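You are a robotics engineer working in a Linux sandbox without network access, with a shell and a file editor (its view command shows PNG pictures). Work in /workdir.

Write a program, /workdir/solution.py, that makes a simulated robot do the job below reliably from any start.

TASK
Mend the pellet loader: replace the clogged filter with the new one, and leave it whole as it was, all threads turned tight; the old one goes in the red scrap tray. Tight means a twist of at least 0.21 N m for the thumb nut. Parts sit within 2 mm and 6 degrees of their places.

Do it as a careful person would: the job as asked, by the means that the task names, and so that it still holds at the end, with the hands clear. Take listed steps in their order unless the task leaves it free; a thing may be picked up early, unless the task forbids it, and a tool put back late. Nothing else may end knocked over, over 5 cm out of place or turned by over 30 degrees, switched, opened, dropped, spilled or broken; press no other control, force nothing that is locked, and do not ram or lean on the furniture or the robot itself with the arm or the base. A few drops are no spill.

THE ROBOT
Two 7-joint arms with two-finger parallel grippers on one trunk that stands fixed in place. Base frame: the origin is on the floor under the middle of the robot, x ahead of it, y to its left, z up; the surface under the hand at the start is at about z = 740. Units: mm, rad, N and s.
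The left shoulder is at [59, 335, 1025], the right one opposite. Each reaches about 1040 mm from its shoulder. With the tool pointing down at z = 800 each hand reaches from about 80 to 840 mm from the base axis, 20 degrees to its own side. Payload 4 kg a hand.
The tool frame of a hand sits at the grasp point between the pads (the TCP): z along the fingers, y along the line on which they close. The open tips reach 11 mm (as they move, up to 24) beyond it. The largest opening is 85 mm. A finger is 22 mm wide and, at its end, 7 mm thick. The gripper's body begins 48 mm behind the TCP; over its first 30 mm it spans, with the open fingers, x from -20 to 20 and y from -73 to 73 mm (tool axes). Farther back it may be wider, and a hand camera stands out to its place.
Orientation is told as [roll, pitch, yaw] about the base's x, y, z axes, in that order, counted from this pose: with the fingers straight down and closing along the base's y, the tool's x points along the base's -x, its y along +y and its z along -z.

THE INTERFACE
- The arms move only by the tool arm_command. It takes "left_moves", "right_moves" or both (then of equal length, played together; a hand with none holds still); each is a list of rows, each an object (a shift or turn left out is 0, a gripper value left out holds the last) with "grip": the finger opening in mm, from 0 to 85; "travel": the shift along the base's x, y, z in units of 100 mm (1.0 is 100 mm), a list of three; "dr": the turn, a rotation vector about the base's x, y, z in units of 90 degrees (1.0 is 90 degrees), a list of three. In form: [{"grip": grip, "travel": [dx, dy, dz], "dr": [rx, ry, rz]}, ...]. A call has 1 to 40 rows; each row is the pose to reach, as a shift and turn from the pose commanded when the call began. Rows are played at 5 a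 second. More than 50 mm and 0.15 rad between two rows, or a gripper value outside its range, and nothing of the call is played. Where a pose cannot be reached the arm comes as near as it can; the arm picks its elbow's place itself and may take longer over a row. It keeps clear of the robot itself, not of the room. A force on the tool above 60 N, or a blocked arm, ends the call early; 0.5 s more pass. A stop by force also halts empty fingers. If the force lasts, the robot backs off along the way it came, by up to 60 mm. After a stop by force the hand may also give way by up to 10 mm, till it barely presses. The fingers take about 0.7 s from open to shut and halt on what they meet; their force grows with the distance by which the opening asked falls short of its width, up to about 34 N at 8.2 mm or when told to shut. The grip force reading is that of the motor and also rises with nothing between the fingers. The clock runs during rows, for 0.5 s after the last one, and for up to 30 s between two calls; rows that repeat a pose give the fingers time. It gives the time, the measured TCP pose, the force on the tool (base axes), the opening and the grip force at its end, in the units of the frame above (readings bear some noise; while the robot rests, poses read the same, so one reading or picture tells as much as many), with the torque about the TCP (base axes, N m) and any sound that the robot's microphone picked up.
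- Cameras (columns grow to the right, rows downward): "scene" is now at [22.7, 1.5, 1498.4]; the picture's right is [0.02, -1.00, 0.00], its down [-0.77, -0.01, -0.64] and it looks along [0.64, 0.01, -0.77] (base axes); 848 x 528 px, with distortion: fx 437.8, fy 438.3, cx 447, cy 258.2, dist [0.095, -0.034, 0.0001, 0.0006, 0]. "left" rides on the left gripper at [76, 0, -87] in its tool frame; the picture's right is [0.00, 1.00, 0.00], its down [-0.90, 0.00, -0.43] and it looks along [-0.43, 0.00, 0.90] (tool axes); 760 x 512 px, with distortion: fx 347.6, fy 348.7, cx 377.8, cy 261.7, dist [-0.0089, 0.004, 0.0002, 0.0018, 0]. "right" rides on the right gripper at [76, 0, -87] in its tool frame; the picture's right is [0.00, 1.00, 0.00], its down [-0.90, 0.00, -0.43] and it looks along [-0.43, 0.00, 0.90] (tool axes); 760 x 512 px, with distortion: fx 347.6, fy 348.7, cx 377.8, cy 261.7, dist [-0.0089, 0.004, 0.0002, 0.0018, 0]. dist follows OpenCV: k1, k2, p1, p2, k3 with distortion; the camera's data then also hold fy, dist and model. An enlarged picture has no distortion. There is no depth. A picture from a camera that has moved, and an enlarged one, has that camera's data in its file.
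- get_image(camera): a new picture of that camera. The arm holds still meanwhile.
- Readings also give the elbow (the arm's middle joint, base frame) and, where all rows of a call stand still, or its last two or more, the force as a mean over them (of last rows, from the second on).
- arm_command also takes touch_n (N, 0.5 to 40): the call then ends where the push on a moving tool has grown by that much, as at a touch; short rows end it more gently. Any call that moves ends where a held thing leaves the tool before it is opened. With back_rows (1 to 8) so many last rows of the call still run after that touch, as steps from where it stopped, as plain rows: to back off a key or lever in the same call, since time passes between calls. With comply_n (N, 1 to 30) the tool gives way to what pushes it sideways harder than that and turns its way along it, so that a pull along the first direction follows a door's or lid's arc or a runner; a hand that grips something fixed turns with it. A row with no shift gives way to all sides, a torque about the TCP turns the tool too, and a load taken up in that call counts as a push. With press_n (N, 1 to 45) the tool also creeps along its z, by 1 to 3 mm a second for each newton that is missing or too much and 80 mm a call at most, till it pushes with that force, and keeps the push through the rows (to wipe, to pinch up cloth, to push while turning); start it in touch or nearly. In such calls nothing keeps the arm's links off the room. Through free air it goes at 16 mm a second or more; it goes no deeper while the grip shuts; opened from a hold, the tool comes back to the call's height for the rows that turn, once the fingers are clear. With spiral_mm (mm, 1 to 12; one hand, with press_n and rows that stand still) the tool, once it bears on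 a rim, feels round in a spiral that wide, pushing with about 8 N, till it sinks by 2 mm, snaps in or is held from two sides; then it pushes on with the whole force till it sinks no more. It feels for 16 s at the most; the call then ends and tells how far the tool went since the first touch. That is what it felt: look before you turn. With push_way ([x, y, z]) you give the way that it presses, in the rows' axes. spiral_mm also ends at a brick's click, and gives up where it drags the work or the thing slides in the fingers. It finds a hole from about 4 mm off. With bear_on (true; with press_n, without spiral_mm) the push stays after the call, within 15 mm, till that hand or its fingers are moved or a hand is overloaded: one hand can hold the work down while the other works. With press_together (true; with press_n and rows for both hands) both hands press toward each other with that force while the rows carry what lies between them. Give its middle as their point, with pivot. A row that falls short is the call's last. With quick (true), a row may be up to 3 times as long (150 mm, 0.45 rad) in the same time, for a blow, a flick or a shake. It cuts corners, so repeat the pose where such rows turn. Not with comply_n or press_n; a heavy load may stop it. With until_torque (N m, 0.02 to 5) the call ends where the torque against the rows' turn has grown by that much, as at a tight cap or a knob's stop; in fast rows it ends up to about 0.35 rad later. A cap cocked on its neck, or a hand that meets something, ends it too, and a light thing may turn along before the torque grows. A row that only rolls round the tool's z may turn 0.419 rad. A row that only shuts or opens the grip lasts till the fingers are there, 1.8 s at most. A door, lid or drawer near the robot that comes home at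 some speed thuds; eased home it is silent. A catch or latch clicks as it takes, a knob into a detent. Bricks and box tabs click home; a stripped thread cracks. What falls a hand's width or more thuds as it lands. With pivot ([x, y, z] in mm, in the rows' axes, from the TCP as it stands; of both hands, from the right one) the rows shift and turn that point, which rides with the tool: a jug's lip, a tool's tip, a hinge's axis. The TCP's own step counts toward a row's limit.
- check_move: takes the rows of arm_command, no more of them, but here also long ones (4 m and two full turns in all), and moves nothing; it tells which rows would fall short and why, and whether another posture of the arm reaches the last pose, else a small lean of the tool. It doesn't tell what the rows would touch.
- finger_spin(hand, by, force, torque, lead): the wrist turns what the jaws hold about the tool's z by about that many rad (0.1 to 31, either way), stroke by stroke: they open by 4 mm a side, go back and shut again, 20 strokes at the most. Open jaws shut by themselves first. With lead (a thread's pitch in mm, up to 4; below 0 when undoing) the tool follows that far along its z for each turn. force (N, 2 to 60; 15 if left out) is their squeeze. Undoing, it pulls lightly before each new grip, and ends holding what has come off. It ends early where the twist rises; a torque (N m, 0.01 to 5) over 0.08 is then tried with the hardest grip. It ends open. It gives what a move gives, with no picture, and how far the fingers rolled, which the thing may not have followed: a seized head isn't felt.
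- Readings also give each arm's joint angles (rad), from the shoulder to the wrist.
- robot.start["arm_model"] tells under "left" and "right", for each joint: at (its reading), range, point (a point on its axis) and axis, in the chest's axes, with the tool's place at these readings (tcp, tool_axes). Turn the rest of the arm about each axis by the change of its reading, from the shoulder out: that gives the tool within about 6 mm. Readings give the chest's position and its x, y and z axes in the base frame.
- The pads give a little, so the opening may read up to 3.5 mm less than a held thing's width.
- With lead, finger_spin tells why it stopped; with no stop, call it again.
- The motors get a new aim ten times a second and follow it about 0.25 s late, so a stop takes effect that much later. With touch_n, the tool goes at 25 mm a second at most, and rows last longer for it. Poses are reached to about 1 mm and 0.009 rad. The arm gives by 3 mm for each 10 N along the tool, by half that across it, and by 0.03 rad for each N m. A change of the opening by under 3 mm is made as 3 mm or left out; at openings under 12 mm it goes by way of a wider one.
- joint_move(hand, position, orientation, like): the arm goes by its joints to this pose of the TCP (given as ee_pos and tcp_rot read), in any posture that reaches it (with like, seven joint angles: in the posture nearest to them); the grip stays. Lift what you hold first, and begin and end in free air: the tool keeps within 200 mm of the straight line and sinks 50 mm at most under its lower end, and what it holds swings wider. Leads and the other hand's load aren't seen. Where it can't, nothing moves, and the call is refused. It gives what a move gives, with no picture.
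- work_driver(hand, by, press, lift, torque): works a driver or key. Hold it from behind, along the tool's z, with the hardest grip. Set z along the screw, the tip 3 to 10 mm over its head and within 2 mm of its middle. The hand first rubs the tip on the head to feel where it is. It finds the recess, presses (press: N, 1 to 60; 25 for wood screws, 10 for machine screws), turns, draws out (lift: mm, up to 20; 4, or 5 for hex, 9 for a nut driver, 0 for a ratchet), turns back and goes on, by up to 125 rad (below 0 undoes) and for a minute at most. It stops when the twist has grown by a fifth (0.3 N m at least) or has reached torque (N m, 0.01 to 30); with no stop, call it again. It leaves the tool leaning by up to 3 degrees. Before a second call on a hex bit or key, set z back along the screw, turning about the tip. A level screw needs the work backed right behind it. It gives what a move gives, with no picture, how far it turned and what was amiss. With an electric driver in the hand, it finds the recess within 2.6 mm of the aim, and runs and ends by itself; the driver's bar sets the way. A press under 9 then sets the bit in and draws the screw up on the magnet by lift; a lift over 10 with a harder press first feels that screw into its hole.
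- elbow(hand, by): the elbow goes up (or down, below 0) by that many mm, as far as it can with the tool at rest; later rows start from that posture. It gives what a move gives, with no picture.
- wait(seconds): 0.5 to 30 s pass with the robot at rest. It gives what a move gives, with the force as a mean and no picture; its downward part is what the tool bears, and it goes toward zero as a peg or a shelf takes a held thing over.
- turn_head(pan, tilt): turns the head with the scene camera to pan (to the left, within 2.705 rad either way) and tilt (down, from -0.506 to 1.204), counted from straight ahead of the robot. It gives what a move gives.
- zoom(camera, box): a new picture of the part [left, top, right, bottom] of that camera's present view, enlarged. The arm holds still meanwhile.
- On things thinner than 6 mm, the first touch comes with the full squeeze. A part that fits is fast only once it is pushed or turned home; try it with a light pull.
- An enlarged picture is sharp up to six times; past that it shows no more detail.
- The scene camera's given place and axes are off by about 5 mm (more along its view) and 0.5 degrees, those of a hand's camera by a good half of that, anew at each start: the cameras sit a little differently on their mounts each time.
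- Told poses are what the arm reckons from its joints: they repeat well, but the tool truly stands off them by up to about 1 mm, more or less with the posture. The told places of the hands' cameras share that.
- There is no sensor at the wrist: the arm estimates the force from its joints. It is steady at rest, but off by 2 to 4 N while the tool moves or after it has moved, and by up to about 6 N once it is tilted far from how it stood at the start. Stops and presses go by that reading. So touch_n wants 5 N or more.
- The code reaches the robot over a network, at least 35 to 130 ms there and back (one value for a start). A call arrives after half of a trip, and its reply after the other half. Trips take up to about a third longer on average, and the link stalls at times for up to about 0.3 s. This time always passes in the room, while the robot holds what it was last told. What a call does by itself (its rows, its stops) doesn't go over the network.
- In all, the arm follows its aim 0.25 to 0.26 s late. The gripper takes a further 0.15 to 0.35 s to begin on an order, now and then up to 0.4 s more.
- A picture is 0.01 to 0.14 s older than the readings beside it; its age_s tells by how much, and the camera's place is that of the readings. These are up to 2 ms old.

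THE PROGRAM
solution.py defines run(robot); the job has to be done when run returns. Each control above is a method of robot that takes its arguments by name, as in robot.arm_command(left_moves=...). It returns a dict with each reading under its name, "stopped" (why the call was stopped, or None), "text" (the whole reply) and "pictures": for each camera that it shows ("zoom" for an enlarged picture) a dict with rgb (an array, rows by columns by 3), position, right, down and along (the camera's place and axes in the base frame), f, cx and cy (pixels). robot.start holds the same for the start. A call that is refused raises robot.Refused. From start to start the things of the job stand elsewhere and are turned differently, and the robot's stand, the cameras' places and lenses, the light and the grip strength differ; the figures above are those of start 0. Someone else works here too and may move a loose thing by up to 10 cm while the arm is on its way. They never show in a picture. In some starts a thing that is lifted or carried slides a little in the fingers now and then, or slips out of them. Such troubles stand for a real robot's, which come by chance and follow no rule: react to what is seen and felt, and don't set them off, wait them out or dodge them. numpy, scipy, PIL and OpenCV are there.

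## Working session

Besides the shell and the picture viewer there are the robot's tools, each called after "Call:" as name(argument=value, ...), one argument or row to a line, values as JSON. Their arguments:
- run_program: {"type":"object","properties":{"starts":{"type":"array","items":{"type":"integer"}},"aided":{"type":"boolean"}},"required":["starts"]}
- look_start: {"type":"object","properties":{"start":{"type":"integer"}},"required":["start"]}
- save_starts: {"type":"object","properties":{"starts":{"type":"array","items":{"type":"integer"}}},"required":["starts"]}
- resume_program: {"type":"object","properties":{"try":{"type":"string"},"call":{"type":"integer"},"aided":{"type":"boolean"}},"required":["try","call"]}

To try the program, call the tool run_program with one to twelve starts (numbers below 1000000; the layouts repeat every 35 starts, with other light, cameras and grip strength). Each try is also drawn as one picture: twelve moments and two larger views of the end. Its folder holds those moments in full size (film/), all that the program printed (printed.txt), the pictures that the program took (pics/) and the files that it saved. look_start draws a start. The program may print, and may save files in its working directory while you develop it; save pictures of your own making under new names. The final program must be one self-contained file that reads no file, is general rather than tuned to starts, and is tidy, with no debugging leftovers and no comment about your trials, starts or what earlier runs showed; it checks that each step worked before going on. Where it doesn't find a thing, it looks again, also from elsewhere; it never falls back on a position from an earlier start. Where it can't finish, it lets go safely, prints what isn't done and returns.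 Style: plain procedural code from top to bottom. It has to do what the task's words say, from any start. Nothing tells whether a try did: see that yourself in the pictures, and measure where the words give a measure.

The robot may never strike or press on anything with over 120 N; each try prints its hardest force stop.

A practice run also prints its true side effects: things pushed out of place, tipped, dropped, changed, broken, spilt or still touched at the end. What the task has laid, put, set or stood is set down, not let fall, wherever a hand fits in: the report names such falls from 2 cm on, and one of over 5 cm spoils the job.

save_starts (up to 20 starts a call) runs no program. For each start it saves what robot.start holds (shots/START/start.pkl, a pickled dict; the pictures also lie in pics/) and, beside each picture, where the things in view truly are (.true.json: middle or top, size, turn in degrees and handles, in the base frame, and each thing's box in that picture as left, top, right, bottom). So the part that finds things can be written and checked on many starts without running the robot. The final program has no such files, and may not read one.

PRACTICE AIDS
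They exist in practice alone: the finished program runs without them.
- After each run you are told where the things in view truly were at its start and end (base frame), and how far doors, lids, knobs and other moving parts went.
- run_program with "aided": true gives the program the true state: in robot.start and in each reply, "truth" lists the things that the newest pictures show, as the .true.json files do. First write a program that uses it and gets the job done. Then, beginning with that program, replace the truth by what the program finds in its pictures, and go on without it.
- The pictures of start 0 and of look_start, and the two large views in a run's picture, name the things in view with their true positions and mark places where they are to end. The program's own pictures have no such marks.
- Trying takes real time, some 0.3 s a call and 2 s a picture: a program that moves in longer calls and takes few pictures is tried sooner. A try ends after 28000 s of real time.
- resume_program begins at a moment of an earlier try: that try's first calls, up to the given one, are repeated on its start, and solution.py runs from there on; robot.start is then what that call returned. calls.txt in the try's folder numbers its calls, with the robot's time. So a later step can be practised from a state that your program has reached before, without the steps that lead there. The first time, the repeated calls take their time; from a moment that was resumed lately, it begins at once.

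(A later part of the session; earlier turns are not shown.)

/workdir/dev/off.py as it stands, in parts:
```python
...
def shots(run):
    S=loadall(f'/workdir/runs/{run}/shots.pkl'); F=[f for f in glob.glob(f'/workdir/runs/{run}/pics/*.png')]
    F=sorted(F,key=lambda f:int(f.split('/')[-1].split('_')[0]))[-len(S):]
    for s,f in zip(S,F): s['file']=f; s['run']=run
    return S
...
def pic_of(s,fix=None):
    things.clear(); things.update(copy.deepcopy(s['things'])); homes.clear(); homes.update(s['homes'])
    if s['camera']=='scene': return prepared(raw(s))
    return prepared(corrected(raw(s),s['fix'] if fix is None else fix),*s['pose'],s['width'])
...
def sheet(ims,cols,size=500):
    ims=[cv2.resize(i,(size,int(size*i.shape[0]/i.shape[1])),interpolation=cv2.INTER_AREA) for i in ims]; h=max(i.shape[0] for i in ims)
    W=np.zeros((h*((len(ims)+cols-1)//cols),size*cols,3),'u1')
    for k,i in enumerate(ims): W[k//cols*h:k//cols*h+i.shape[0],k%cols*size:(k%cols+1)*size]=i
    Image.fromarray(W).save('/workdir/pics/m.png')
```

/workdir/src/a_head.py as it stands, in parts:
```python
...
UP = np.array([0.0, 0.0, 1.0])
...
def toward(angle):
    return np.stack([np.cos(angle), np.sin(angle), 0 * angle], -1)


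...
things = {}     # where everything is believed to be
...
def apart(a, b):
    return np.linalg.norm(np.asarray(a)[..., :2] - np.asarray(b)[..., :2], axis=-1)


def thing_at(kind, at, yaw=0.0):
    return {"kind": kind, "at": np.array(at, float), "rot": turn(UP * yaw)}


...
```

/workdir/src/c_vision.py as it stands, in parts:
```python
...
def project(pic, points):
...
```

```bash
cd /workdir && sed -n 340,660p src/e_task.py; cat dev/build.py
```

```text
        state -= (measured("left") - raised(state, 4)) * [0.7, 0.7, 0, 0.7, 0]
        move("left", raised(state, -5.5), 3.5)
        log("try", name, shift, held_pose("left")["at"] - over, reading("left", "contact_force"))  #D
        if home["kind"] == "nut":
            if held_pose("left")["at"][2] < part["entry"] - 0.4 and holds(state):
                return
        elif held_pose("left")["at"][2] < part["entry"] - 2.7:
            move("left", raised(state, part["seat"] - part["entry"] - 4), 4)
            log("seated", name, held_pose("left")["at"] - home["at"])  #D
            if held_pose("left")["at"][2] < part["seat"] + 4.5:
                return
        move("left", raised(world["left"]["state"], state[2] + 8 - world["left"]["state"][2]), 10)
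    raise Setback(f"the {name} does not go into its place")


# ---------------------------------------------------------------- thumb nuts

def on_stud(name):
    """Whether a nut is on its stud; if it has just been found there, notes how far over its seat it stands."""
    lost, nut = things[name].get("lost"), whereabouts(name)
    over = nut["at"] - homes[name]["at"]
    there = upright(nut) and np.hypot(*over[:2]) < 5 and -4 < over[2] < 13
    if there and lost:
        nut["risen"] = np.clip(over[2], 0, THREAD)
    return there


def nut_stance(name):
    """How the hand works a nut: its heading, its tilt, and the two headings between which it can turn."""
    stud = homes[name]["at"]
    out = outward("left", stud)
    for tilt, sweep in ((0, 2.4), (0.15, 0.85), (0.25, 0.85), (0.35, 0.85)):
        if in_reach("left", np.array([stud[0], stud[1], STUD_TOP + 18, out + sweep, tilt])):
            break
    radial = stud - things["housing"]["at"]
    return out + np.clip(wrap(np.arctan2(radial[1], radial[0]) - out, np.pi), -sweep, sweep), tilt, out - sweep, out + sweep


def swing(heading, rise=0.0):
    """Turns the left hand about the upright axis of the nut; rise lifts or presses it meanwhile."""
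    arm = world["left"]
    start, tilted = arm["state"], abs(arm["state"][4]) > 0.01
    states = line(raised(start, rise / 2), start + [0, 0, rise, heading - start[3], 0], spin=0.25 if tilted else 0.4)
    if arm["held"]:
        for state in states:
            state[:3] += (tool_axes(start) - tool_axes(state)) @ arm["held"]["at"]
    play("left", [raised(start, rise / 2)] + states, quick=tilted)


def regrip(name, risen, heading):
    """Opens, turns to this heading and shuts on the nut, which stands that far over its seat."""
    move("left", raised(pinch_state(homes[name], world["left"]["state"][3], nut_stance(name)[1]), risen))
    set_grip("left", 39)
    swing(heading)
    set_grip("left", 0)
    if abs(reading("left", "grip_width") - PARTS["nut"]["width"]) > 4:
        things[name] = dict(things[name], lost=True)
        raise Setback(f"the {name} is not on its stud")


def roll(name, risen, rounds):
    """Spins a loose nut by circling the open pads round its rim; rounds above zero undo it."""
    heading, tilt = nut_stance(name)[:2]
    set_grip("left", 39)
    move("left", raised(pinch_state(homes[name], world["left"]["state"][3], tilt), risen))
    swing(heading)
    set_grip("left", 35)
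    state, axes = world["left"]["state"], turn(UP * heading)
    corners = [state + [*(axes @ [x, -y * np.sign(rounds), 0]), 0, 0] for x, y in ((10, 9.5), (-10, 9.5), (-10, -9.5), (10, -9.5))]
    play("left", corners * abs(rounds) + [state, state])


def nut_rise(name, expected):
    """How much higher than at the outset the camera sees the nut between the open fingers, or None."""
    pic, heading = look("left"), world["left"]["state"][3]
    axes = turn(UP * heading)
    guess = rough_fit(pic, dict(homes[name], at=homes[name]["at"] + expected * UP), 5, axes[:, 1:] * [0.4, 1])
    seen = fit([pic], guess, (0.3, 1, 3, 0, 0, 0.2), axes)
    log("rise", name, expected, seen["at"] - homes[name]["at"], seen["match"])  #D
    return seen["at"][2] - homes[name]["at"][2] - homes[name].get("outset", 0) if seen["match"] > SEEN else None


def unscrew(name):
    """Undoes a nut and ends holding it just over its stud."""
    heading, tilt, low, high = nut_stance(name)
    risen = things[name].get("risen")
    if risen is None:
        if not hover_and_see("left", name, usual_grip(things[name], heading, tilt)):
            raise Setback(f"the {name} is not on its stud")
        homes[name] = thing_at("nut", things[name]["at"])
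        move("left", pinch_state(homes[name], heading, tilt), 15)
        homes[name]["outset"] = nut_rise(name, 0) or 0
        regrip(name, 0, (low + high) / 2 - 0.85)
        things[name]["risen"] = 0
        swing((low + high) / 2 + 0.85)
        log("loose", reading("left", "ft_torque"))  #D
        risen = 0.3
        for _ in range(3):
            rounds = int((THREAD - 0.4 - risen) / 0.48)
            if rounds > 0:
                roll(name, risen, rounds)
                risen = np.clip(nut_rise(name, risen + 0.4 * rounds) or risen + 0.48 * rounds, 0, THREAD)
    else:
        travel("left", raised(pinch_state(homes[name], heading, tilt), HOVER), 39)
    for _ in range(int(1.3 * THREAD / RISE_PER_RAD / (high - low)) + 2):
        things[name]["risen"] = risen
        regrip(name, risen, low)
        before = measured("left")[2]
        swing(high, 5)
        risen = min(risen + RISE_PER_RAD * (high - low), THREAD)
        log("stroke", risen, measured("left")[2] - before, reading("left", "contact_force"), reading("left", "grip_width"))  #D
        if measured("left")[2] > before + 2.3:
            foot = homes[name]["at"] + UP * (THREAD - RISE_PER_RAD * (high - low) / 2 + measured("left")[2] - before)
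            hold("left", name, thing_at("nut", foot))
            move("left", raised(world["left"]["state"], 5))
            if measured("left")[2] > before + 5.5:
                return
            world["left"]["held"] = None
    raise Setback(f"the {name} does not come off")


def start_thread(name, state):
    """Turns the nut that has sunk onto its stud, and tells by a light pull whether the thread has taken."""
    low = nut_stance(name)[2]
    swing(max(low, state[3] - 3))
    before, pressed = measured("left")[2], world["left"]["state"]
    move("left", raised(pressed, before + 4.5 - pressed[2]))
    log("pull", name, held_pose("left")["at"] - homes[name]["at"], measured("left")[2] - before, reading("left", "contact_force"))  #D
    if measured("left")[2] < before + 2.5:
        return True
    move("left", raised(world["left"]["state"], 6))
    swing(state[3])
    return False


def twist(name):
    """The torque on the left hand about the nut's axis."""
    lever = (reading("left", "ee_pos") - homes[name]["at"]) / 1000
    return (reading("left", "ft_torque") + np.cross(lever, reading("left", "contact_force")))[2]


def tighten(name):
    """Turns a seated nut in small steps till it resists well beyond tight; tells whether it did."""
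    _, _, low, high = nut_stance(name)
    start = (low + high) / 2 + 0.75
    set_grip("left", 39)
    move("left", pinch_state(homes[name], world["left"]["state"][3], world["left"]["state"][4]))
    swing(start + 0.1)
    swing(start)
    idle, twists = twist(name), []
    set_grip("left", 0)
    for step in range(1, 27):
        play("left", [pinch_state(homes[name], start - 0.06 * step, world["left"]["state"][4])])
        twists.append(twist(name))
        if step > 2 and np.mean(twists[-3:]) - max(idle, 0.05) > 2 * TIGHT:
            break
    set_grip("left", 39)
    log("tighten", name, idle, np.array(twists), twist(name))  #D
    look("left")  #D
    return np.sort(twists)[-2] - max(idle, twist(name), 0) > TIGHT + 0.05


# ---------------------------------------------------------------- the job

def remove(name):
    """Takes a part off the loader and parks it."""
    if name in NUTS and on_stud(name):
        unscrew(name)
    else:
        fetch("left", name)
    park("left")
    if not upright(whereabouts(name)) or things[name]["at"][2] > TABLE + 5:
        raise Setback(f"the {name} does not stand on the table")


def see_tray(pic):
    """Brings the tray's place up to date from a picture; tells whether its rim is clearly seen."""
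    patch = spot_tray(pic, things["tray"]["at"], 260)
    guesses = [things["tray"], patch] if patch else [things["tray"]]
    found = [fit([pic], rough_fit(pic, guess, 25), (9, 9, 4, 0, 0, 0.1), reaches=(6, 4, 3, 2)) for guess in guesses]
    seen = max(found, key=lambda t: t["match"])
    log("tray", seen["at"], yaw_of(seen["rot"]), seen["match"])  #D
    if seen["match"] > SEEN:
        things["tray"] = thing_at("tray", [*seen["at"][:2], TABLE], yaw_of(seen["rot"]))
    elif patch:
        things["tray"] = patch if patch["whole"] else dict(things["tray"], at=patch["at"])
    return seen["match"] > SEEN


def scrap(name):
    """Sets the clogged filter down in the scrap tray."""
    fetch("right", name, thing_at(name, [*things["tray"]["at"][:2], TRAY_FLOOR]))
    for attempt in range(6):
        foot = np.array([*things["tray"]["at"][:2], TRAY_FLOOR])
        travel("right", carrying_state("right", foot + 42 * UP, outward("right", foot)))
        pic = look("right")
        check_hold("right", pic)
        load = held_pose("right")
        if see_tray(masked(pic, load["at"] + RIMS[name][:, :3] @ load["rot"].T)) and apart(things["tray"]["at"], foot) < 8:
            set_down("right", carrying_state("right", foot, outward("right", foot)))
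            break
        if attempt == 2:
            see_tray(overview())
    if world["right"]["held"] or not scrapped(name):
        raise Setback(f"the {name} is not in the tray")


def scrapped(name):
    """Looks whether the clogged filter is in the tray."""
    pic = view("right", things["tray"]["at"])
    see_tray(pic)
    things[name] = sight(name, pic, 125) or dict(things[name], lost=True)
    return in_tray(patch_of(whereabouts(name)), 20) and lowest(things[name]) < TRAY_FLOOR + 4


def check_scrap(name):
    if not scrapped(name):
        scrap(name)


def install(name):
    """Puts the new filter, the cover or the lid into its place."""
    fetch("left", name, homes[name], TILTS[:5])
    pose, state = held_pose("left"), world["left"]["state"]
    wanted = state[3] + wrap(yaw_of(homes[name]["rot"] @ pose["rot"].T)) if name != "new filter" else outward("left", homes[name]["at"])
    lower_into_place(name, wanted)
    let_go("left")
    things[name] = dict(homes[name])
    seen = fit([look("left")], things[name], (3, 3, 5, 0.03, 0.03, 0.1))
    log("installed", name, seen["at"] - homes[name]["at"], seen["rot"][:2, 2], seen["match"])  #D
    if seen["match"] < SEEN or np.linalg.norm(seen["at"] - homes[name]["at"]) > 6:
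        things[name]["lost"] = True
        raise Setback(f"the {name} does not sit right")


def fasten(name):
    """Puts a nut on its stud, runs it down and turns it tight."""
    heading, tilt, low, high = nut_stance(name)
    if not on_stud(name):
        fetch("left", name, None, (tilt,))
    elif things[name]["risen"] > THREAD - 1:
        unscrew(name)
    if world["left"]["held"]:
        lower_into_place(name, max(heading, low + 1), lambda state: start_thread(name, state))
        move("left", raised(world["left"]["state"], measured("left")[2] - world["left"]["state"][2]))
        put_away("left")
        things[name] = dict(homes[name], risen=THREAD - 0.3)
        for _ in range(1 if high - low > 3 else 2):
            regrip(name, things[name]["risen"], min(high, low + 3.2))
            swing(low, -2)
    else:
        travel("left", raised(pinch_state(homes[name], heading, tilt), HOVER), 39)
    for rounds in (20, 8, 8, 8):
        roll(name, 1, -rounds)
        risen = nut_rise(name, 0)
        things[name]["risen"] = 0
        if (risen is None or risen < 3) and tighten(name):
            move("left", raised(world["left"]["state"], HOVER))
            return
    raise Setback(f"the {name} does not get tight")


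def empty_hands(on_the_spot=False):
    """Sets down what a hand still holds, or opens it, and draws it up."""
    for hand in SHOULDER:
        arm = world[hand]
        if arm["held"] and on_the_spot:
            name = arm["held"]["name"]
            while measured(hand)[2] < arm["state"][2] + 3 and lowest(held_pose(hand)) > TABLE - 5:
                move(hand, raised(arm["state"], -6))
            let_go(hand)
            things[name]["lost"] = True
        elif arm["held"]:
            park(hand)
        elif arm["state"][2] < TABLE + 180:
            set_grip(hand, max(reading(hand, "grip_width"), 39))
            move(hand, raised(arm["state"], HOVER))


def persist(step, *args):
    """Does a step, trying again after each setback."""
    for attempt in range(6):
        try:
            checkpoint(step, args, attempt)  #D
            if attempt:
                empty_hands(attempt > 3)
            return step(*args)
        except Setback as setback:
            print(f"{' '.join([step.__name__, *args])}: {setback}")
    raise Setback("giving up")


def run(robot):
    things.clear()
    homes.clear()
    world.update(robot=robot, reply=robot.start, blocked=[], tried=[], side=np.inf)
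    for hand in SHOULDER:
        world[hand] = dict(held=None, fix=np.zeros(6))
        take_measured(hand)
    steps = [(unfold, "left"), (unfold, "right"), (find_loader,), (find_spares,), (calibrate,)]
    steps += [(remove, name) for name in NUTS + ["lid", "cover"]] + [(scrap, "old filter")]
    steps += [(install, name) for name in ("new filter", "cover", "lid")] + [(fasten, name) for name in NUTS]
    steps += [(check_scrap, "old filter")]
    steps = begin(robot, steps)  #D
    try:
        while steps:
            persist(*steps[0])
            steps.pop(0)
        print("The new filter is in, the loader is closed and tight, and the clogged filter is in the tray.")
    except (Setback, robot.Refused) as trouble:
        print(f"Not done ({trouble}):", ", ".join(" ".join([step.__name__, *args]) for step, *args in steps))
    try:
        persist(empty_hands)
        for hand in SHOULDER:
            persist(use, hand)
    except (Setback, robot.Refused) as trouble:
        print("The hands could not be drawn clear:", trouble)
    finish()  #D
"""build.py [final] | [resume=TRY:STEP[:ATTEMPT]] [stop=STEP] [extra=file]"""
import sys,pickle,base64,glob
src=''.join(open(f).read() for f in sorted(glob.glob('/workdir/src/*.py')))
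opt=dict(a.split('=') for a in sys.argv[1:] if '=' in a)
def loadall(f):
    out=[]
    with open(f,'rb') as h:
        while True:
            try: out.append(pickle.load(h))
            except EOFError: return out
if 'final' in sys.argv:
    src=''.join(l for l in src.splitlines(True) if not l.rstrip().endswith('#D'))
else:
    cfg=''
    if 'stop' in opt: cfg+='DBG["stop"]=%r\n'%(tuple(opt['stop'].split(',')),)
    if 'resume' in opt:
        t,step,*k=opt['resume'].split(':')
        st=[s for s in loadall(f'/workdir/runs/{t}/checkpoints.pkl') if s['step']==tuple(step.split(','))][int(k[0]) if k else 0]
        cfg+='DBG["resume"]=%r\n'%base64.b64encode(pickle.dumps(st)).decode(); print('resume',t,'call',st['calls'])
    src+=open('/workdir/dev/debug.py').read().replace('#CONFIG',cfg)
    if 'extra' in opt: src+=open(opt['extra']).read()
compile(src,'solution.py','exec'); open('/workdir/solution.py','w').write(src); print(len(src.splitlines()),'lines')
```

```bash
cd /workdir && cat dev/debug.py && python3 dev/build.py "resume=031_start155:fasten,nut 3:1" && cp -r src src_035
```

```text
# ---------------------------------------------------------------- debugging only
import pickle, base64, copy
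np.set_printoptions(precision=2, suppress=True, linewidth=220)
DBG = dict(calls=0, shots=[], resume=None, only=None, stop=None)
#CONFIG


class Counter:
    def __init__(self, robot):
        self.robot = robot

    def __getattr__(self, name):
        f = getattr(self.robot, name)
        if name in ("start", "Refused"):
            return f
        def call(**kw):
            r = f(**kw)
            DBG["calls"] += 1
            DBG["last"] = r
            return r
        return call


def fmt(x):
    if isinstance(x, (float, np.floating)):
        return "%.3f" % x
    return str(x)


def log(*a):
    with open("log.txt", "a") as f:
        print("%6.1f #%d" % (world["reply"].get("clock", 0), DBG["calls"]), *[fmt(x) for x in a], file=f)


def remark(hand):
    r = world["reply"]
    if r["left_elbow"][1] > DBG.get("elbow", 520) + 20:
        DBG["elbow"] = r["left_elbow"][1]; log("TEXT elbow", r["left_elbow"], measured("left"))
    extra = [l for l in r["text"].split("\n") if l and not l.startswith(("left", "right", "chest", "head", "clock", "truth", "stops so far"))]
    if extra:
        log("TEXT", extra, measured(hand), reading(hand, "contact_force"), reading(hand, "grip_width"))


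def keep(camera, pic):
    truth = DBG["last"].get("truth")
    shot = dict(n=DBG["calls"], camera=camera, pic={k: v for k, v in pic.items() if k != "rgb"}, truth=truth, things=copy.deepcopy(things), homes=copy.deepcopy(homes), clock=world["reply"].get("clock"))
    shot["sum"] = int(pic["rgb"].astype(np.int64).sum())
    if camera != "scene":
        shot.update(pose=tool_pose(camera), width=reading(camera, "grip_width"), fix=world[camera]["fix"], held=copy.deepcopy(world[camera]["held"]))
    with open("shots.pkl", "ab") as f:
        pickle.dump(shot, f)
    if truth and camera != "scene":
        p = tool_pose(camera)[0]
        near = [t for t in truth if "centre" in t and apart(t["centre"], p) < 25]
        log("  truth", [(t["name"], t["centre"], t["foot_top_z"][0], t["yaw"], t["tilt"]) for t in near], "hand", measured(camera))


def checkpoint(step, args, attempt):
    log("STEP", step.__name__, args, attempt)
    DBG["setbacks"] = DBG.get("setbacks", 0) + (attempt > 0)
    if (DBG["setbacks"] > DBG.get("most", 4) or attempt > DBG.get("tries", 3)) and step.__name__ not in ("empty_hands", "use"):
        raise Setback("debug abort")
    if all("state" in world[h] for h in SHOULDER):
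        state = dict(calls=DBG["calls"], step=(step.__name__, *args), things=things, homes=homes, hands={h: world[h] for h in SHOULDER})
        with open("checkpoints.pkl", "ab") as f:
            pickle.dump(state, f)


def begin(robot, steps):
    world["robot"] = Counter(robot)
    names = [(s[0].__name__, *s[1:]) for s in steps]
    if DBG["stop"]:
        steps = steps[:names.index(DBG["stop"])]
    if DBG["resume"]:
        state = pickle.loads(base64.b64decode(DBG["resume"]))
        things.update(state["things"]); homes.update(state["homes"]); world.update(state["hands"]); world["side"] = things["housing"]["at"][1] + SIDE; DBG["calls"] = state["calls"]
        world["reply"] = world["robot"].wait(seconds=0.5)
        steps = steps[names.index(state["step"]):]
    return steps


def finish():
    look("scene")
    log("END")
resume 031_start155 call 382
1742 lines
```

Call:
resume_program(
  try="031_start155",
  call=382,
  aided=true,
)

```text
start 155: the program ran to its end; ended at 915 s after 65 calls; force stops 0; side effects: none; picture: runs/041_start155/film.png
truly, at the start (base frame, mm): new filter middle [607.0, -86.0, 776.0], turned 168.0 degrees; housing lid middle [673.0, 100.0, 851.0], turned -90.0 degrees; thumb nut middle [740.0, 100.0, 834.0], turned -90.0 degrees; thumb nut middle [620.0, 170.0, 834.0], turned -90.0 degrees; thumb nut middle [620.0, 31.0, 834.0], turned -90.0 degrees; red scrap tray top [700.0, -230.0, 744.0], turned -90.0 degrees; scrap tray middle [700.0, -230.0, 757.0], turned -90.0 degrees
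truly, at the end (base frame, mm): housing lid middle [673.0, 100.0, 851.0], turned -90.0 degrees; thumb nut middle [740.0, 100.0, 834.0], turned -124.0 degrees; thumb nut middle [620.0, 170.0, 834.0], turned -167.0 degrees; thumb nut middle [593.0, 58.0, 753.0], turned -101.0 degrees; clogged filter middle [700.0, -230.0, 780.0], turned -117.0 degrees; red scrap tray top [700.0, -230.0, 744.0], turned -90.0 degrees
fasten nut 3: there is no way to get the fingers to the nut 3
fasten nut 3: there is no way to get the fingers to the nut 3
fasten nut 3: there is no way to get the fingers to the nut 3
fasten nut 3: there is no way to get the fingers to the nut 3
fasten nut 3: debug abort
fasten nut 3: debug abort
Not done (giving up): fasten nut 3, check_scrap old filter
```

```bash
cd /workdir; ls runs | tail -12; grep -v "pose\|patches" runs/041_start155/log.txt | cut -c1-220 | head -60
```

```text
032_start204
032_start205
032_start206
032_start207
032_start208
032_start209
032_start210
032_start211
034_start203
034_start207
034_start208
041_start155
 632.1 #383 STEP fasten ('nut 3',) 0
 636.1 #386   truth [] hand [450.58  95.86 950.62  -0.53   0.37]
 638.3 #388   truth [] hand [590.09 116.93 949.89  -0.38   0.4 ]
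 640.2 #390   truth [] hand [603.73   4.66 949.88  -0.53   0.39]
 642.1 #392   truth [] hand [499.29 -36.22 949.84  -0.68   0.4 ]
 642.1 #392 SEARCH nut 3 [619.38  26.8  752.  ] [618.25  25.68 752.7 ] 48.701 0.335
 642.1 #392 SEARCH nut 3 [ 655.38 -162.2   752.  ] [ 654.56 -153.01  759.31] 64.136 0.195
 642.1 #392 SEARCH nut 3 [ 727.38 -159.2   752.  ] [ 719.32 -152.07  761.25] 64.234 0.172
 642.1 #392 SEARCH nut 3 [595.38 113.8  896.  ] [591.71 101.46 911.09] 90.000 0.206
 674.5 #394   truth [] hand [501.33 165.42 950.08  -0.35   0.39]
 676.6 #396   truth [] hand [645.62 207.33 949.69  -0.2    0.4 ]
 678.5 #398   truth [('new filter', [660.0, 100.0, 790.0], 754.0, -176.0, 0), ('housing lid', [673.0, 100.0, 851.0], 820.0, -90.0, 0)] hand [679.63  98.79 950.32  -0.35   0.4 ]
 680.4 #400   truth [] hand [583.28  38.94 950.22  -0.5    0.4 ]
 680.4 #400 SEARCH nut 3 [ 746.03 -158.13  752.  ] [ 743.76 -160.19  752.7 ] 48.701 0.199
 680.4 #400 SEARCH nut 3 [ 650.03 -155.13  752.  ] [ 654.68 -160.67  752.7 ] 48.701 0.291
 680.4 #400 SEARCH nut 3 [ 698.03 -158.13  752.  ] [ 689.8  -161.23  752.48] 48.701 0.210
 680.4 #400 SEARCH nut 3 [ 677.03 -155.13  752.  ] [ 654.24 -159.2   752.7 ] 48.701 0.283
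 709.7 #402   truth [] hand [380.8  123.4  950.    -0.57   0.  ]
 711.6 #404   truth [] hand [469.88 184.96 949.98  -0.34   0.21]
 713.6 #406   truth [] hand [439.3   86.08 949.91  -0.57   0.33]
 715.5 #408   truth [] hand [362.27  18.48 949.89  -0.8    0.22]
 715.5 #408 SEARCH nut 3 [618.03  27.87 752.  ] [619.65  30.13 752.7 ] 48.701 0.487
 715.5 #408 STEP fasten ('nut 3',) 1
 747.5 #410   truth [] hand [460.74 112.97 950.03  -0.49   0.37]
 749.7 #412   truth [] hand [599.73 138.32 949.51  -0.33   0.4 ]
 751.6 #414   truth [('thumb nut', [618.0, 30.0, 752.0], 732.0, -140.0, 42)] hand [618.09  26.68 949.99  -0.5    0.4 ]
 753.5 #416   truth [] hand [515.74 -18.06 950.21  -0.65   0.4 ]
 753.5 #416 SEARCH nut 3 [618.85  28.02 752.  ] [618.57  30.49 752.7 ] 48.701 0.452
 753.5 #416 SEARCH nut 3 [ 654.85 -160.98  752.  ] [ 648.79 -175.5   758.5 ] 90.000 0.241
 753.5 #416 SEARCH nut 3 [ 729.85 -157.98  752.  ] [ 714.9  -153.5   759.66] 61.336 0.104
 753.5 #416 SEARCH nut 3 [600.85 118.02 896.  ] [612.15  96.04 754.5 ] 90.000 0.161
 753.5 #416 STEP fasten ('nut 3',) 2
 785.5 #418   truth [] hand [460.44 112.58 950.29  -0.49   0.36]
 787.7 #420   truth [] hand [599.32 138.7  949.91  -0.34   0.4 ]
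 789.6 #422   truth [('thumb nut', [618.0, 30.0, 752.0], 732.0, -140.0, 42)] hand [617.33  27.09 949.91  -0.49   0.4 ]
 791.5 #424   truth [] hand [514.4  -17.85 949.83  -0.65   0.4 ]
 791.5 #424 SEARCH nut 3 [617.88  28.35 752.  ] [617.88  27.37 749.  ] 0.000 0.438
 791.5 #424 SEARCH nut 3 [ 653.88 -160.65  752.  ] [ 648.87 -179.46  758.5 ] 90.000 0.233
 791.5 #424 SEARCH nut 3 [ 725.88 -160.65  752.  ] [ 737.79 -153.45  760.2 ] 60.589 0.177
 791.5 #424 SEARCH nut 3 [599.88 118.35 896.  ] [612.03  96.76 754.5 ] 90.000 0.167
 791.5 #424 RAKE nut 3 left [664.48  -4.47 758.44   1.     0.61] [597.79  34.03 758.44   1.     0.61]
 829.4 #426 raked [-0.07 -1.18 -0.5   0.   -0.01] [-1.1  0.8 -0.9]
 836.4 #430   truth [] hand [460.61 111.52 950.73  -0.5    0.37]
 838.5 #432   truth [] hand [599.43 137.82 949.91  -0.34   0.4 ]
 840.5 #434   truth [] hand [617.92  26.68 949.71  -0.49   0.4 ]
 842.4 #436   truth [] hand [514.52 -18.73 950.23  -0.65   0.4 ]
 842.4 #436 SEARCH nut 3 [590.88  57.37 760.  ] [594.63  58.19 752.7 ] 48.701 0.541
 842.4 #436 STEP fasten ('nut 3',) 3
 874.4 #438   truth [] hand [456.51 126.73 950.31  -0.47   0.29]
 876.5 #440   truth [] hand [570.67 167.34 949.69  -0.3    0.4 ]
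 878.4 #442   truth [('thumb nut', [593.0, 58.0, 753.0], 733.0, -101.0, 50)] hand [591.75  57.03 949.71  -0.47   0.4 ]
 880.4 #444   truth [] hand [490.71  10.36 949.91  -0.64   0.4 ]
 880.4 #444 SEARCH nut 3 [592.38  58.19 752.  ] [594.81  58.28 752.7 ] 48.701 0.524
 880.4 #444 STEP fasten ('nut 3',) 4
 880.4 #444 STEP fasten ('nut 3',) 5
 880.4 #444 STEP empty_hands () 0
 880.4 #444 STEP use ('left',) 0
 880.4 #444 STEP use ('right',) 0
 914.8 #447 END
```

View /workdir/runs/041_start155/film.png

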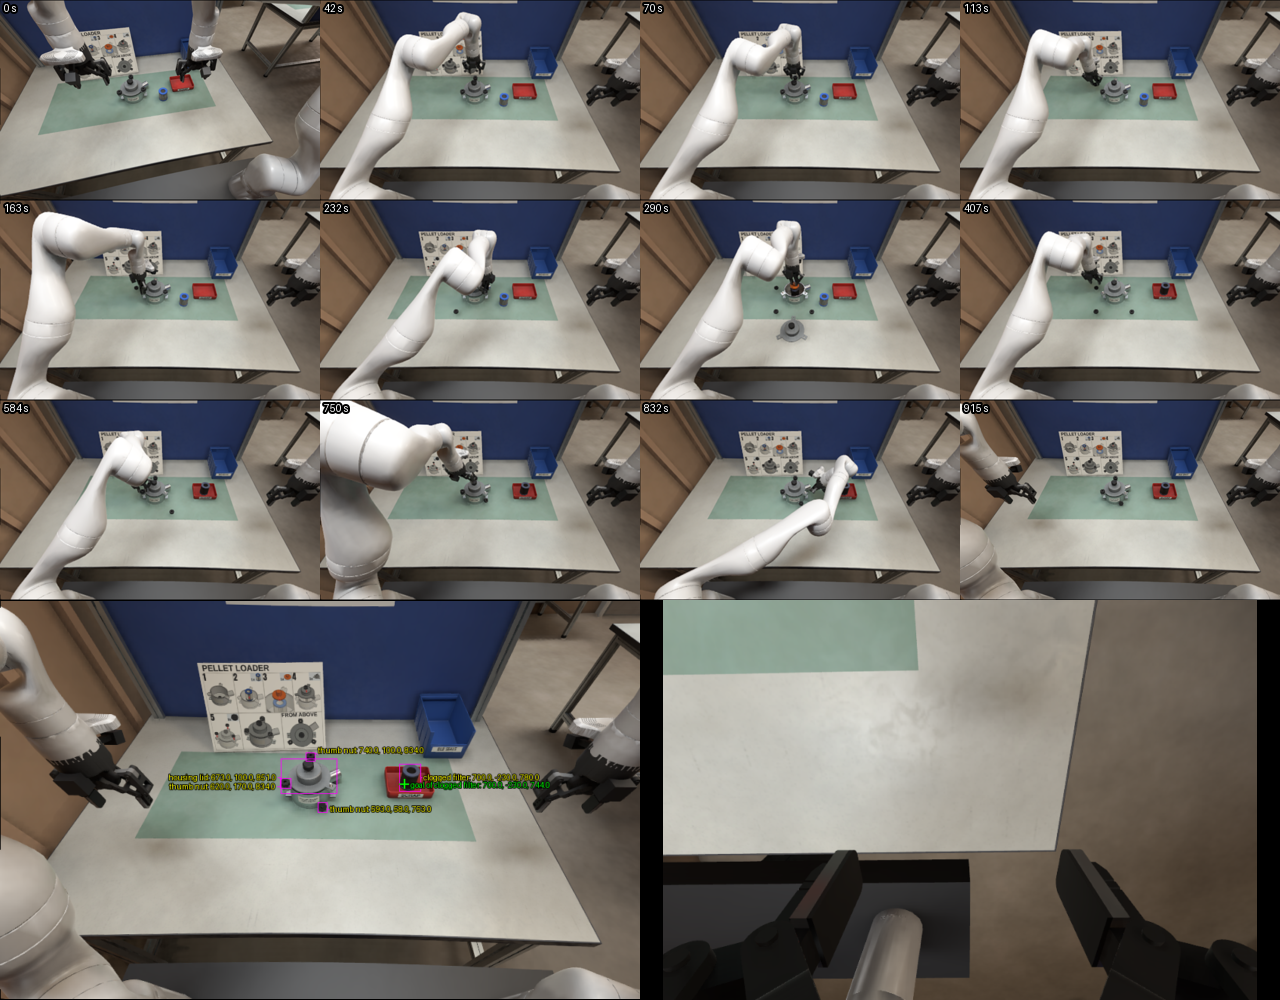

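```bash
cd /workdir && cat dev/pn.py && cat dev/off.py && cat dev/t37.py && python3 dev/pn.py 041_start155 430 444
```

```text
import sys,glob
sys.path.insert(0,'/workdir/dev'); from mont import mont
from PIL import Image
run=sys.argv[1]; calls=[l.split() for l in open(f'/workdir/runs/{run}/calls.txt')]; G=[int(c[0]) for c in calls if c[3]=='get_image']
allp=sorted(glob.glob(f'/workdir/runs/{run}/pics/*.png'),key=lambda f:int(f.split('/')[-1].split('_')[0]))[3:]
F=[f for n,f in zip(G,allp) if int(sys.argv[2])<=n<=int(sys.argv[3])]; print([(n,f.split('/')[-1][:4]) for n,f in zip(G,allp) if f in F])
mont(F,cols=4,w=380)
import glob,pickle,sys,time,copy
from PIL import Image
exec(''.join(open(f).read() for f in sorted(glob.glob('/workdir/src/*.py'))))
np.set_printoptions(precision=2,suppress=True,linewidth=200)
VERB=[False]
def log(*a):
    if VERB[0]: print(*a)
def loadall(f):
    out=[]
    with open(f,'rb') as h:
        while True:
            try: out.append(pickle.load(h))
            except EOFError: return out
def shots(run):
    S=loadall(f'/workdir/runs/{run}/shots.pkl'); F=[f for f in glob.glob(f'/workdir/runs/{run}/pics/*.png')]
    F=sorted(F,key=lambda f:int(f.split('/')[-1].split('_')[0]))[-len(S):]
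    for s,f in zip(S,F): s['file']=f; s['run']=run
    return S
def raw(s):
    rgb=np.array(Image.open(s['file']).convert('RGB')); assert int(rgb.astype(np.int64).sum())==s['sum'],s['file']
    return dict(s['pic'],rgb=rgb)
def pic_of(s,fix=None):
    things.clear(); things.update(copy.deepcopy(s['things'])); homes.clear(); homes.update(s['homes'])
    if s['camera']=='scene': return prepared(raw(s))
    return prepared(corrected(raw(s),s['fix'] if fix is None else fix),*s['pose'],s['width'])
def draw(pic,ts,half=None,label=''):
    im=(255*(pic['rgb']/255.)**.6).astype('u1'); im=cv2.resize(im,None,fx=2,fy=2,interpolation=cv2.INTER_CUBIC)
    cs,_=cv2.findContours(cv2.resize((pic['free']<.5).astype('u1'),None,fx=2,fy=2),cv2.RETR_LIST,cv2.CHAIN_APPROX_SIMPLE); cv2.drawContours(im,cs,-1,(255,255,0),1)
    for t in ts:
        for u in outline(pic,t)[1]: cv2.circle(im,tuple(np.round(u*2+.5).astype(int)),1,(255,0,0) if t['kind']!='cover' else (0,0,255),-1)
    if half:
        u=(project(pic,ts[0]['at']+UP*PARTS[ts[0]['kind']]['height']/2)*2).astype(int); x=np.clip(u[0]-half,0,im.shape[1]-2*half); y=np.clip(u[1]-half,0,im.shape[0]-2*half); im=im[y:y+2*half,x:x+2*half]
    im=np.ascontiguousarray(im); cv2.putText(im,label,(3,int(im.shape[1]/22)),0,im.shape[1]/600,(255,0,255),1+im.shape[1]//700)
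    return im
def sheet(ims,cols,size=500):
    ims=[cv2.resize(i,(size,int(size*i.shape[0]/i.shape[1])),interpolation=cv2.INTER_AREA) for i in ims]; h=max(i.shape[0] for i in ims)
    W=np.zeros((h*((len(ims)+cols-1)//cols),size*cols,3),'u1')
    for k,i in enumerate(ims): W[k//cols*h:k//cols*h+i.shape[0],k%cols*size:(k%cols+1)*size]=i
    Image.fromarray(W).save('/workdir/pics/m.png')
exec(open('/workdir/dev/off.py').read())
world.update(tried=[],blocked=[])
for cx,cy,closed in ((660,0,False),(710,100,False),(660,200,True)):
  things.clear(); homes.clear(); place_loader([cx,cy],0); things['tray']=thing_at('tray',[cx+40,cy-330,740],np.pi/2); L=things['housing']['at']
  if not closed:
    for k in ['lid','cover','nut 2','nut 3']: del things[k]
  print(cx,cy,closed)
  for pose,r in (('up',88),('side',100)):
    row=''; T=0
    for a in range(0,360,20):
        if 285<a<315: continue
        t=thing_at('nut',L+r*toward(np.radians(a)),0)
        if pose=='side': t=dict(t,rot=turn(toward(np.radians(a+90))*np.pi/2)); t['at']=t['at']+[0,0,14.5]-9*t['rot'][:,2]
        things['nut 1']=t; R=roofed('nut 1')
        if not R and pose=='up' and plan('left','nut 1',None,(0.35,)): c='P'
        elif not R and righting_plan('left','nut 1',t)[0]: c='L'
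        elif not R and righting_plan('right','nut 1',t)[0]: c='R'
        else:
            t0=time.time()
            try: h,s,e=raking_plan('nut 1')
            except Setback: s=None
            T=max(T,time.time()-t0)
            c='--' if s is None else '%s%.1f>%d'%(h[0],s[4],np.degrees(np.arctan2(*(e-s)[1::-1])))
        row+=' %d%s%s'%(a,'^' if R else ':',c)
    print(' ',pose,r,row,'| %.0fs'%T,flush=True)
[]Traceback (most recent call last):
    fh = fp.fileno()
         ^^^^^^^^^
AttributeError: '_idat' object has no attribute 'fileno'

During handling of the above exception, another exception occurred:

Traceback (most recent call last):
  File "/workdir/dev/pn.py", line 7, in <module>
    mont(F,cols=4,w=380)
    ~~~~^^^^^^^^^^^^^^^^
  File "/workdir/dev/mont.py", line 8, in mont
    W.save(out)
    ~~~~~~^^^^^
ValueError: cannot write empty image
```

```bash
cd /workdir && cat > dev/t40.py <<'E'
exec(open('/workdir/dev/off.py').read())
S=shots('041_start155')
print([(s['n'],s['camera']) for s in S])
ims=[]
for s in S:
    if 430<=s['n']<=436:
        pic=pic_of(s); t=thing_at('nut',[593,58,745])
        im=(255*(pic['rgb']/255.)**.6).astype('u1'); im=cv2.resize(im,None,fx=3,fy=3,interpolation=cv2.INTER_CUBIC)
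        L=things['housing']['at']
        for r,z,c in ((72,740,(255,0,0)),(60,740,(0,0,255))):
            for u in project(pic,L+r*toward(np.radians(np.arange(0,360,4)))): cv2.circle(im,tuple(np.round(u*3+1).astype(int)),1,c,-1)
        u=(project(pic,t['at'])*3).astype(int); h=330
        x=np.clip(u[0]-h,0,im.shape[1]-2*h); y=np.clip(u[1]-h,0,im.shape[0]-2*h); ims.append(np.ascontiguousarray(im[y:y+2*h,x:x+2*h]))
sheet(ims,2,620)
E
python3 dev/t40.py
```

```text
[(386, 'left'), (388, 'left'), (390, 'left'), (392, 'left'), (394, 'left'), (396, 'left'), (398, 'left'), (400, 'left'), (402, 'left'), (404, 'left'), (406, 'left'), (408, 'left'), (410, 'left'), (412, 'left'), (414, 'left'), (416, 'left'), (418, 'left'), (420, 'left'), (422, 'left'), (424, 'left'), (430, 'left'), (432, 'left'), (434, 'left'), (436, 'left'), (438, 'left'), (440, 'left'), (442, 'left'), (444, 'left'), (447, 'scene')]
```

View /workdir/pics/m.png

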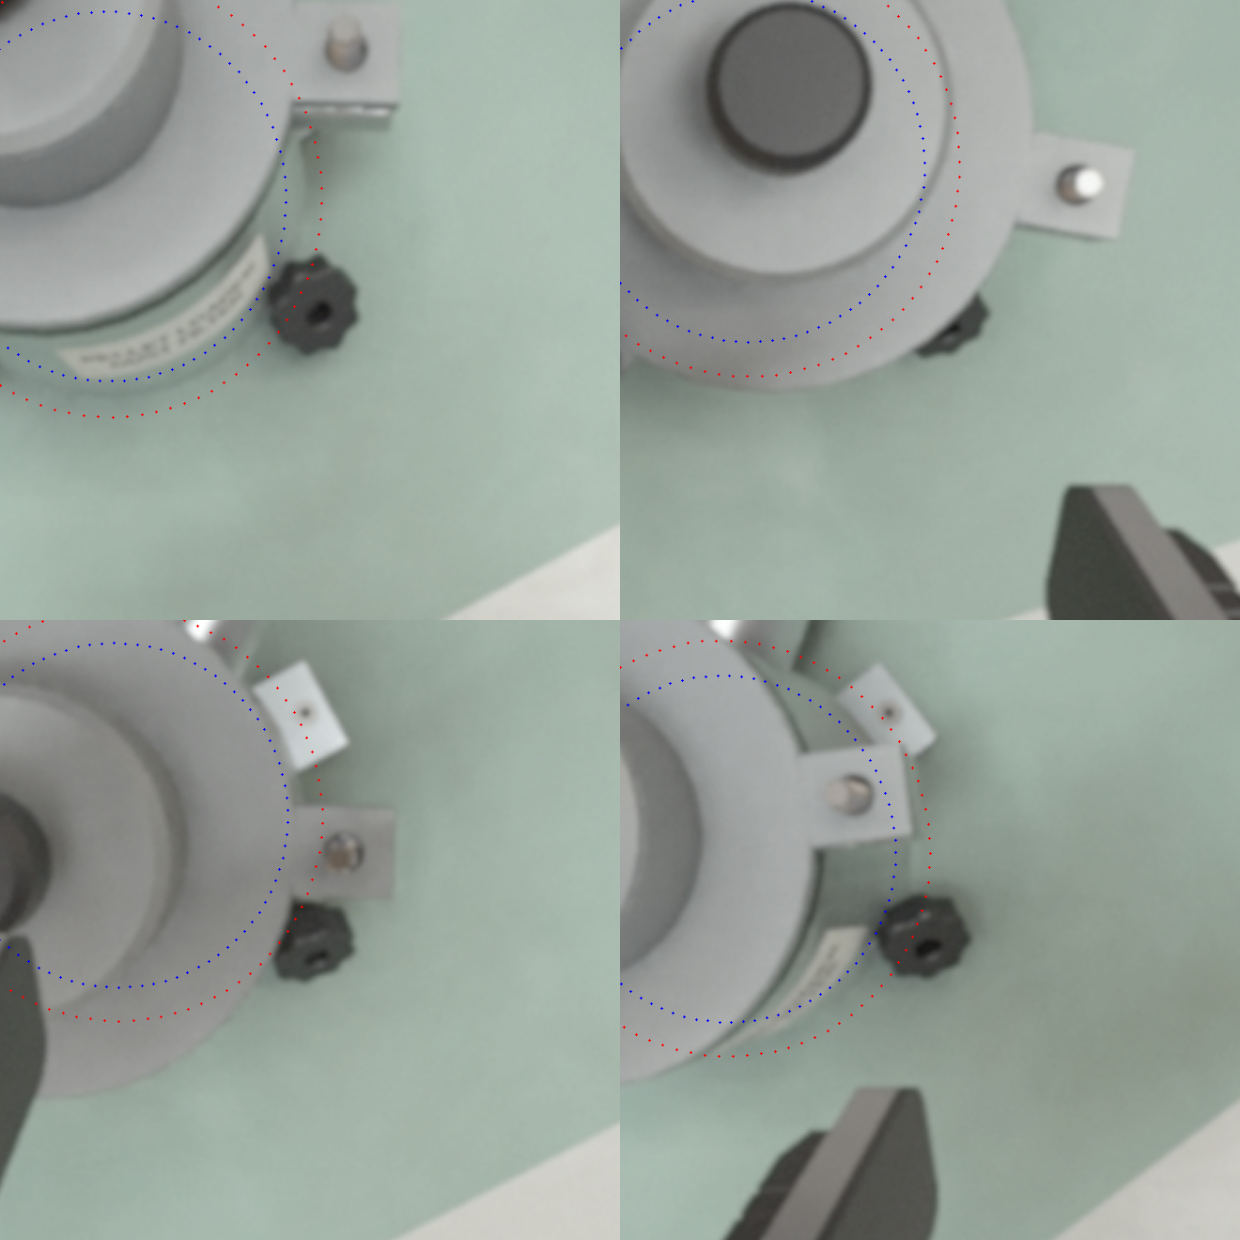

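```bash
cd /workdir && cat > dev/t41.py <<'E'
exec(open('/workdir/dev/off.py').read())
ims=[]
for run in ('030_start141','030_start144'):
  S=shots(run)
  C=[s for s in S if s['camera']!='scene' and 'housing' in s['things'] and s['things'].get('lid',{'at':[0,0,820]})['at'][2]<760 and apart(s['pic']['position'],s['things']['housing']['at'])<260]
  C=sorted(C,key=lambda s:-apart(s['pic']['position'],s['things']['housing']['at']))
  for s in C[:2]+C[4:5]:
        pic=pic_of(s)
        im=(255*(pic['rgb']/255.)**.6).astype('u1'); im=cv2.resize(im,None,fx=3,fy=3,interpolation=cv2.INTER_CUBIC)
        L=things['housing']['at']
        for r,z,c in ((64,0,(255,0,0)),(64,80,(0,0,255)),(58,80,(0,160,255))):
            for u in project(pic,L+UP*z+r*toward(np.radians(np.arange(0,360,4)))): cv2.circle(im,tuple(np.round(u*3+1).astype(int)),2,c,-1)
        u=(project(pic,L+40*UP)*3).astype(int); h=560
        x=np.clip(u[0]-h,0,im.shape[1]-2*h); y=np.clip(u[1]-h,0,im.shape[0]-2*h); ims.append(np.ascontiguousarray(im[y:y+2*h,x:x+2*h]))
sheet(ims,3,560)
E
python3 dev/t41.py
```

```text
(no output)
```

View /workdir/pics/m.png

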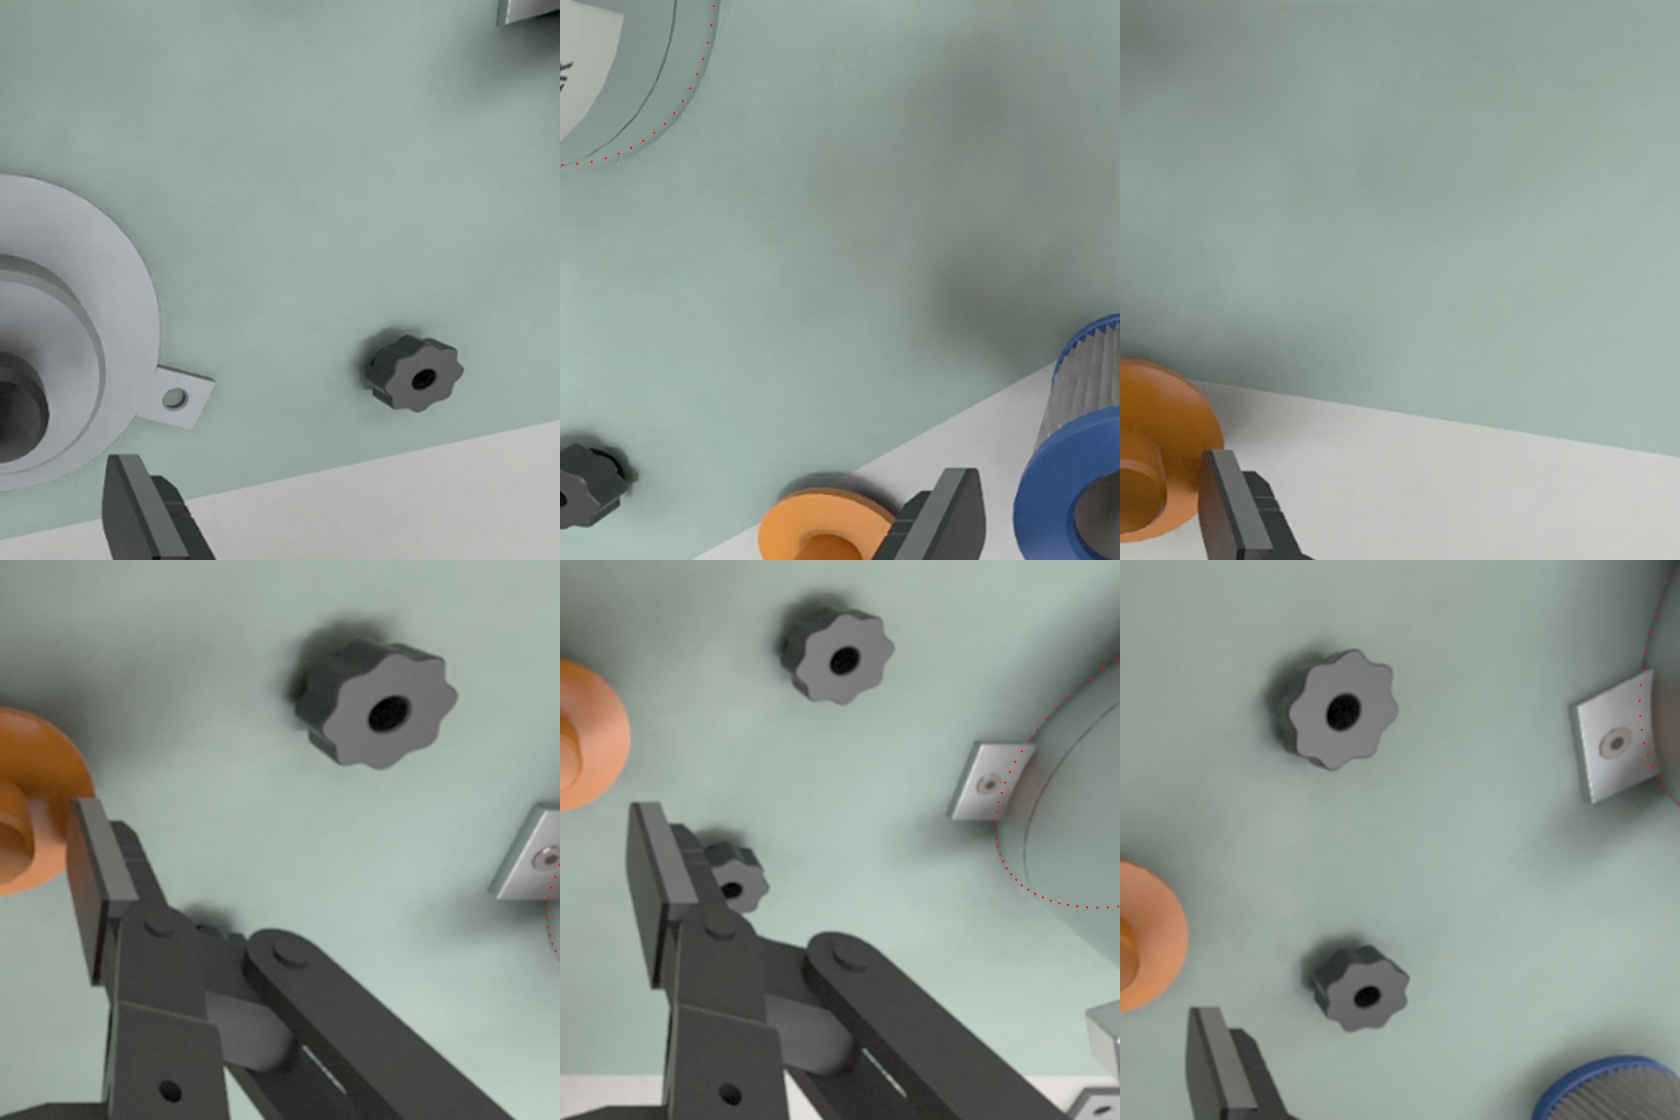

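```bash
cd /workdir && sed -i "s/C=sorted(C,key=lambda s:-apart(s\['pic'\]\['position'\],s\['things'\]\['housing'\]\['at'\]))/C=[s for s in C if s['pic']['position'][2]>950]; C=sorted(C,key=lambda s:apart(s['pose'][0],s['things']['housing']['at']))/; s/C\[:2\]+C\[4:5\]/C[0:1]+C[3:4]+C[7:8]/" dev/t41.py && python3 dev/t41.py
```

```text
(no output)
```

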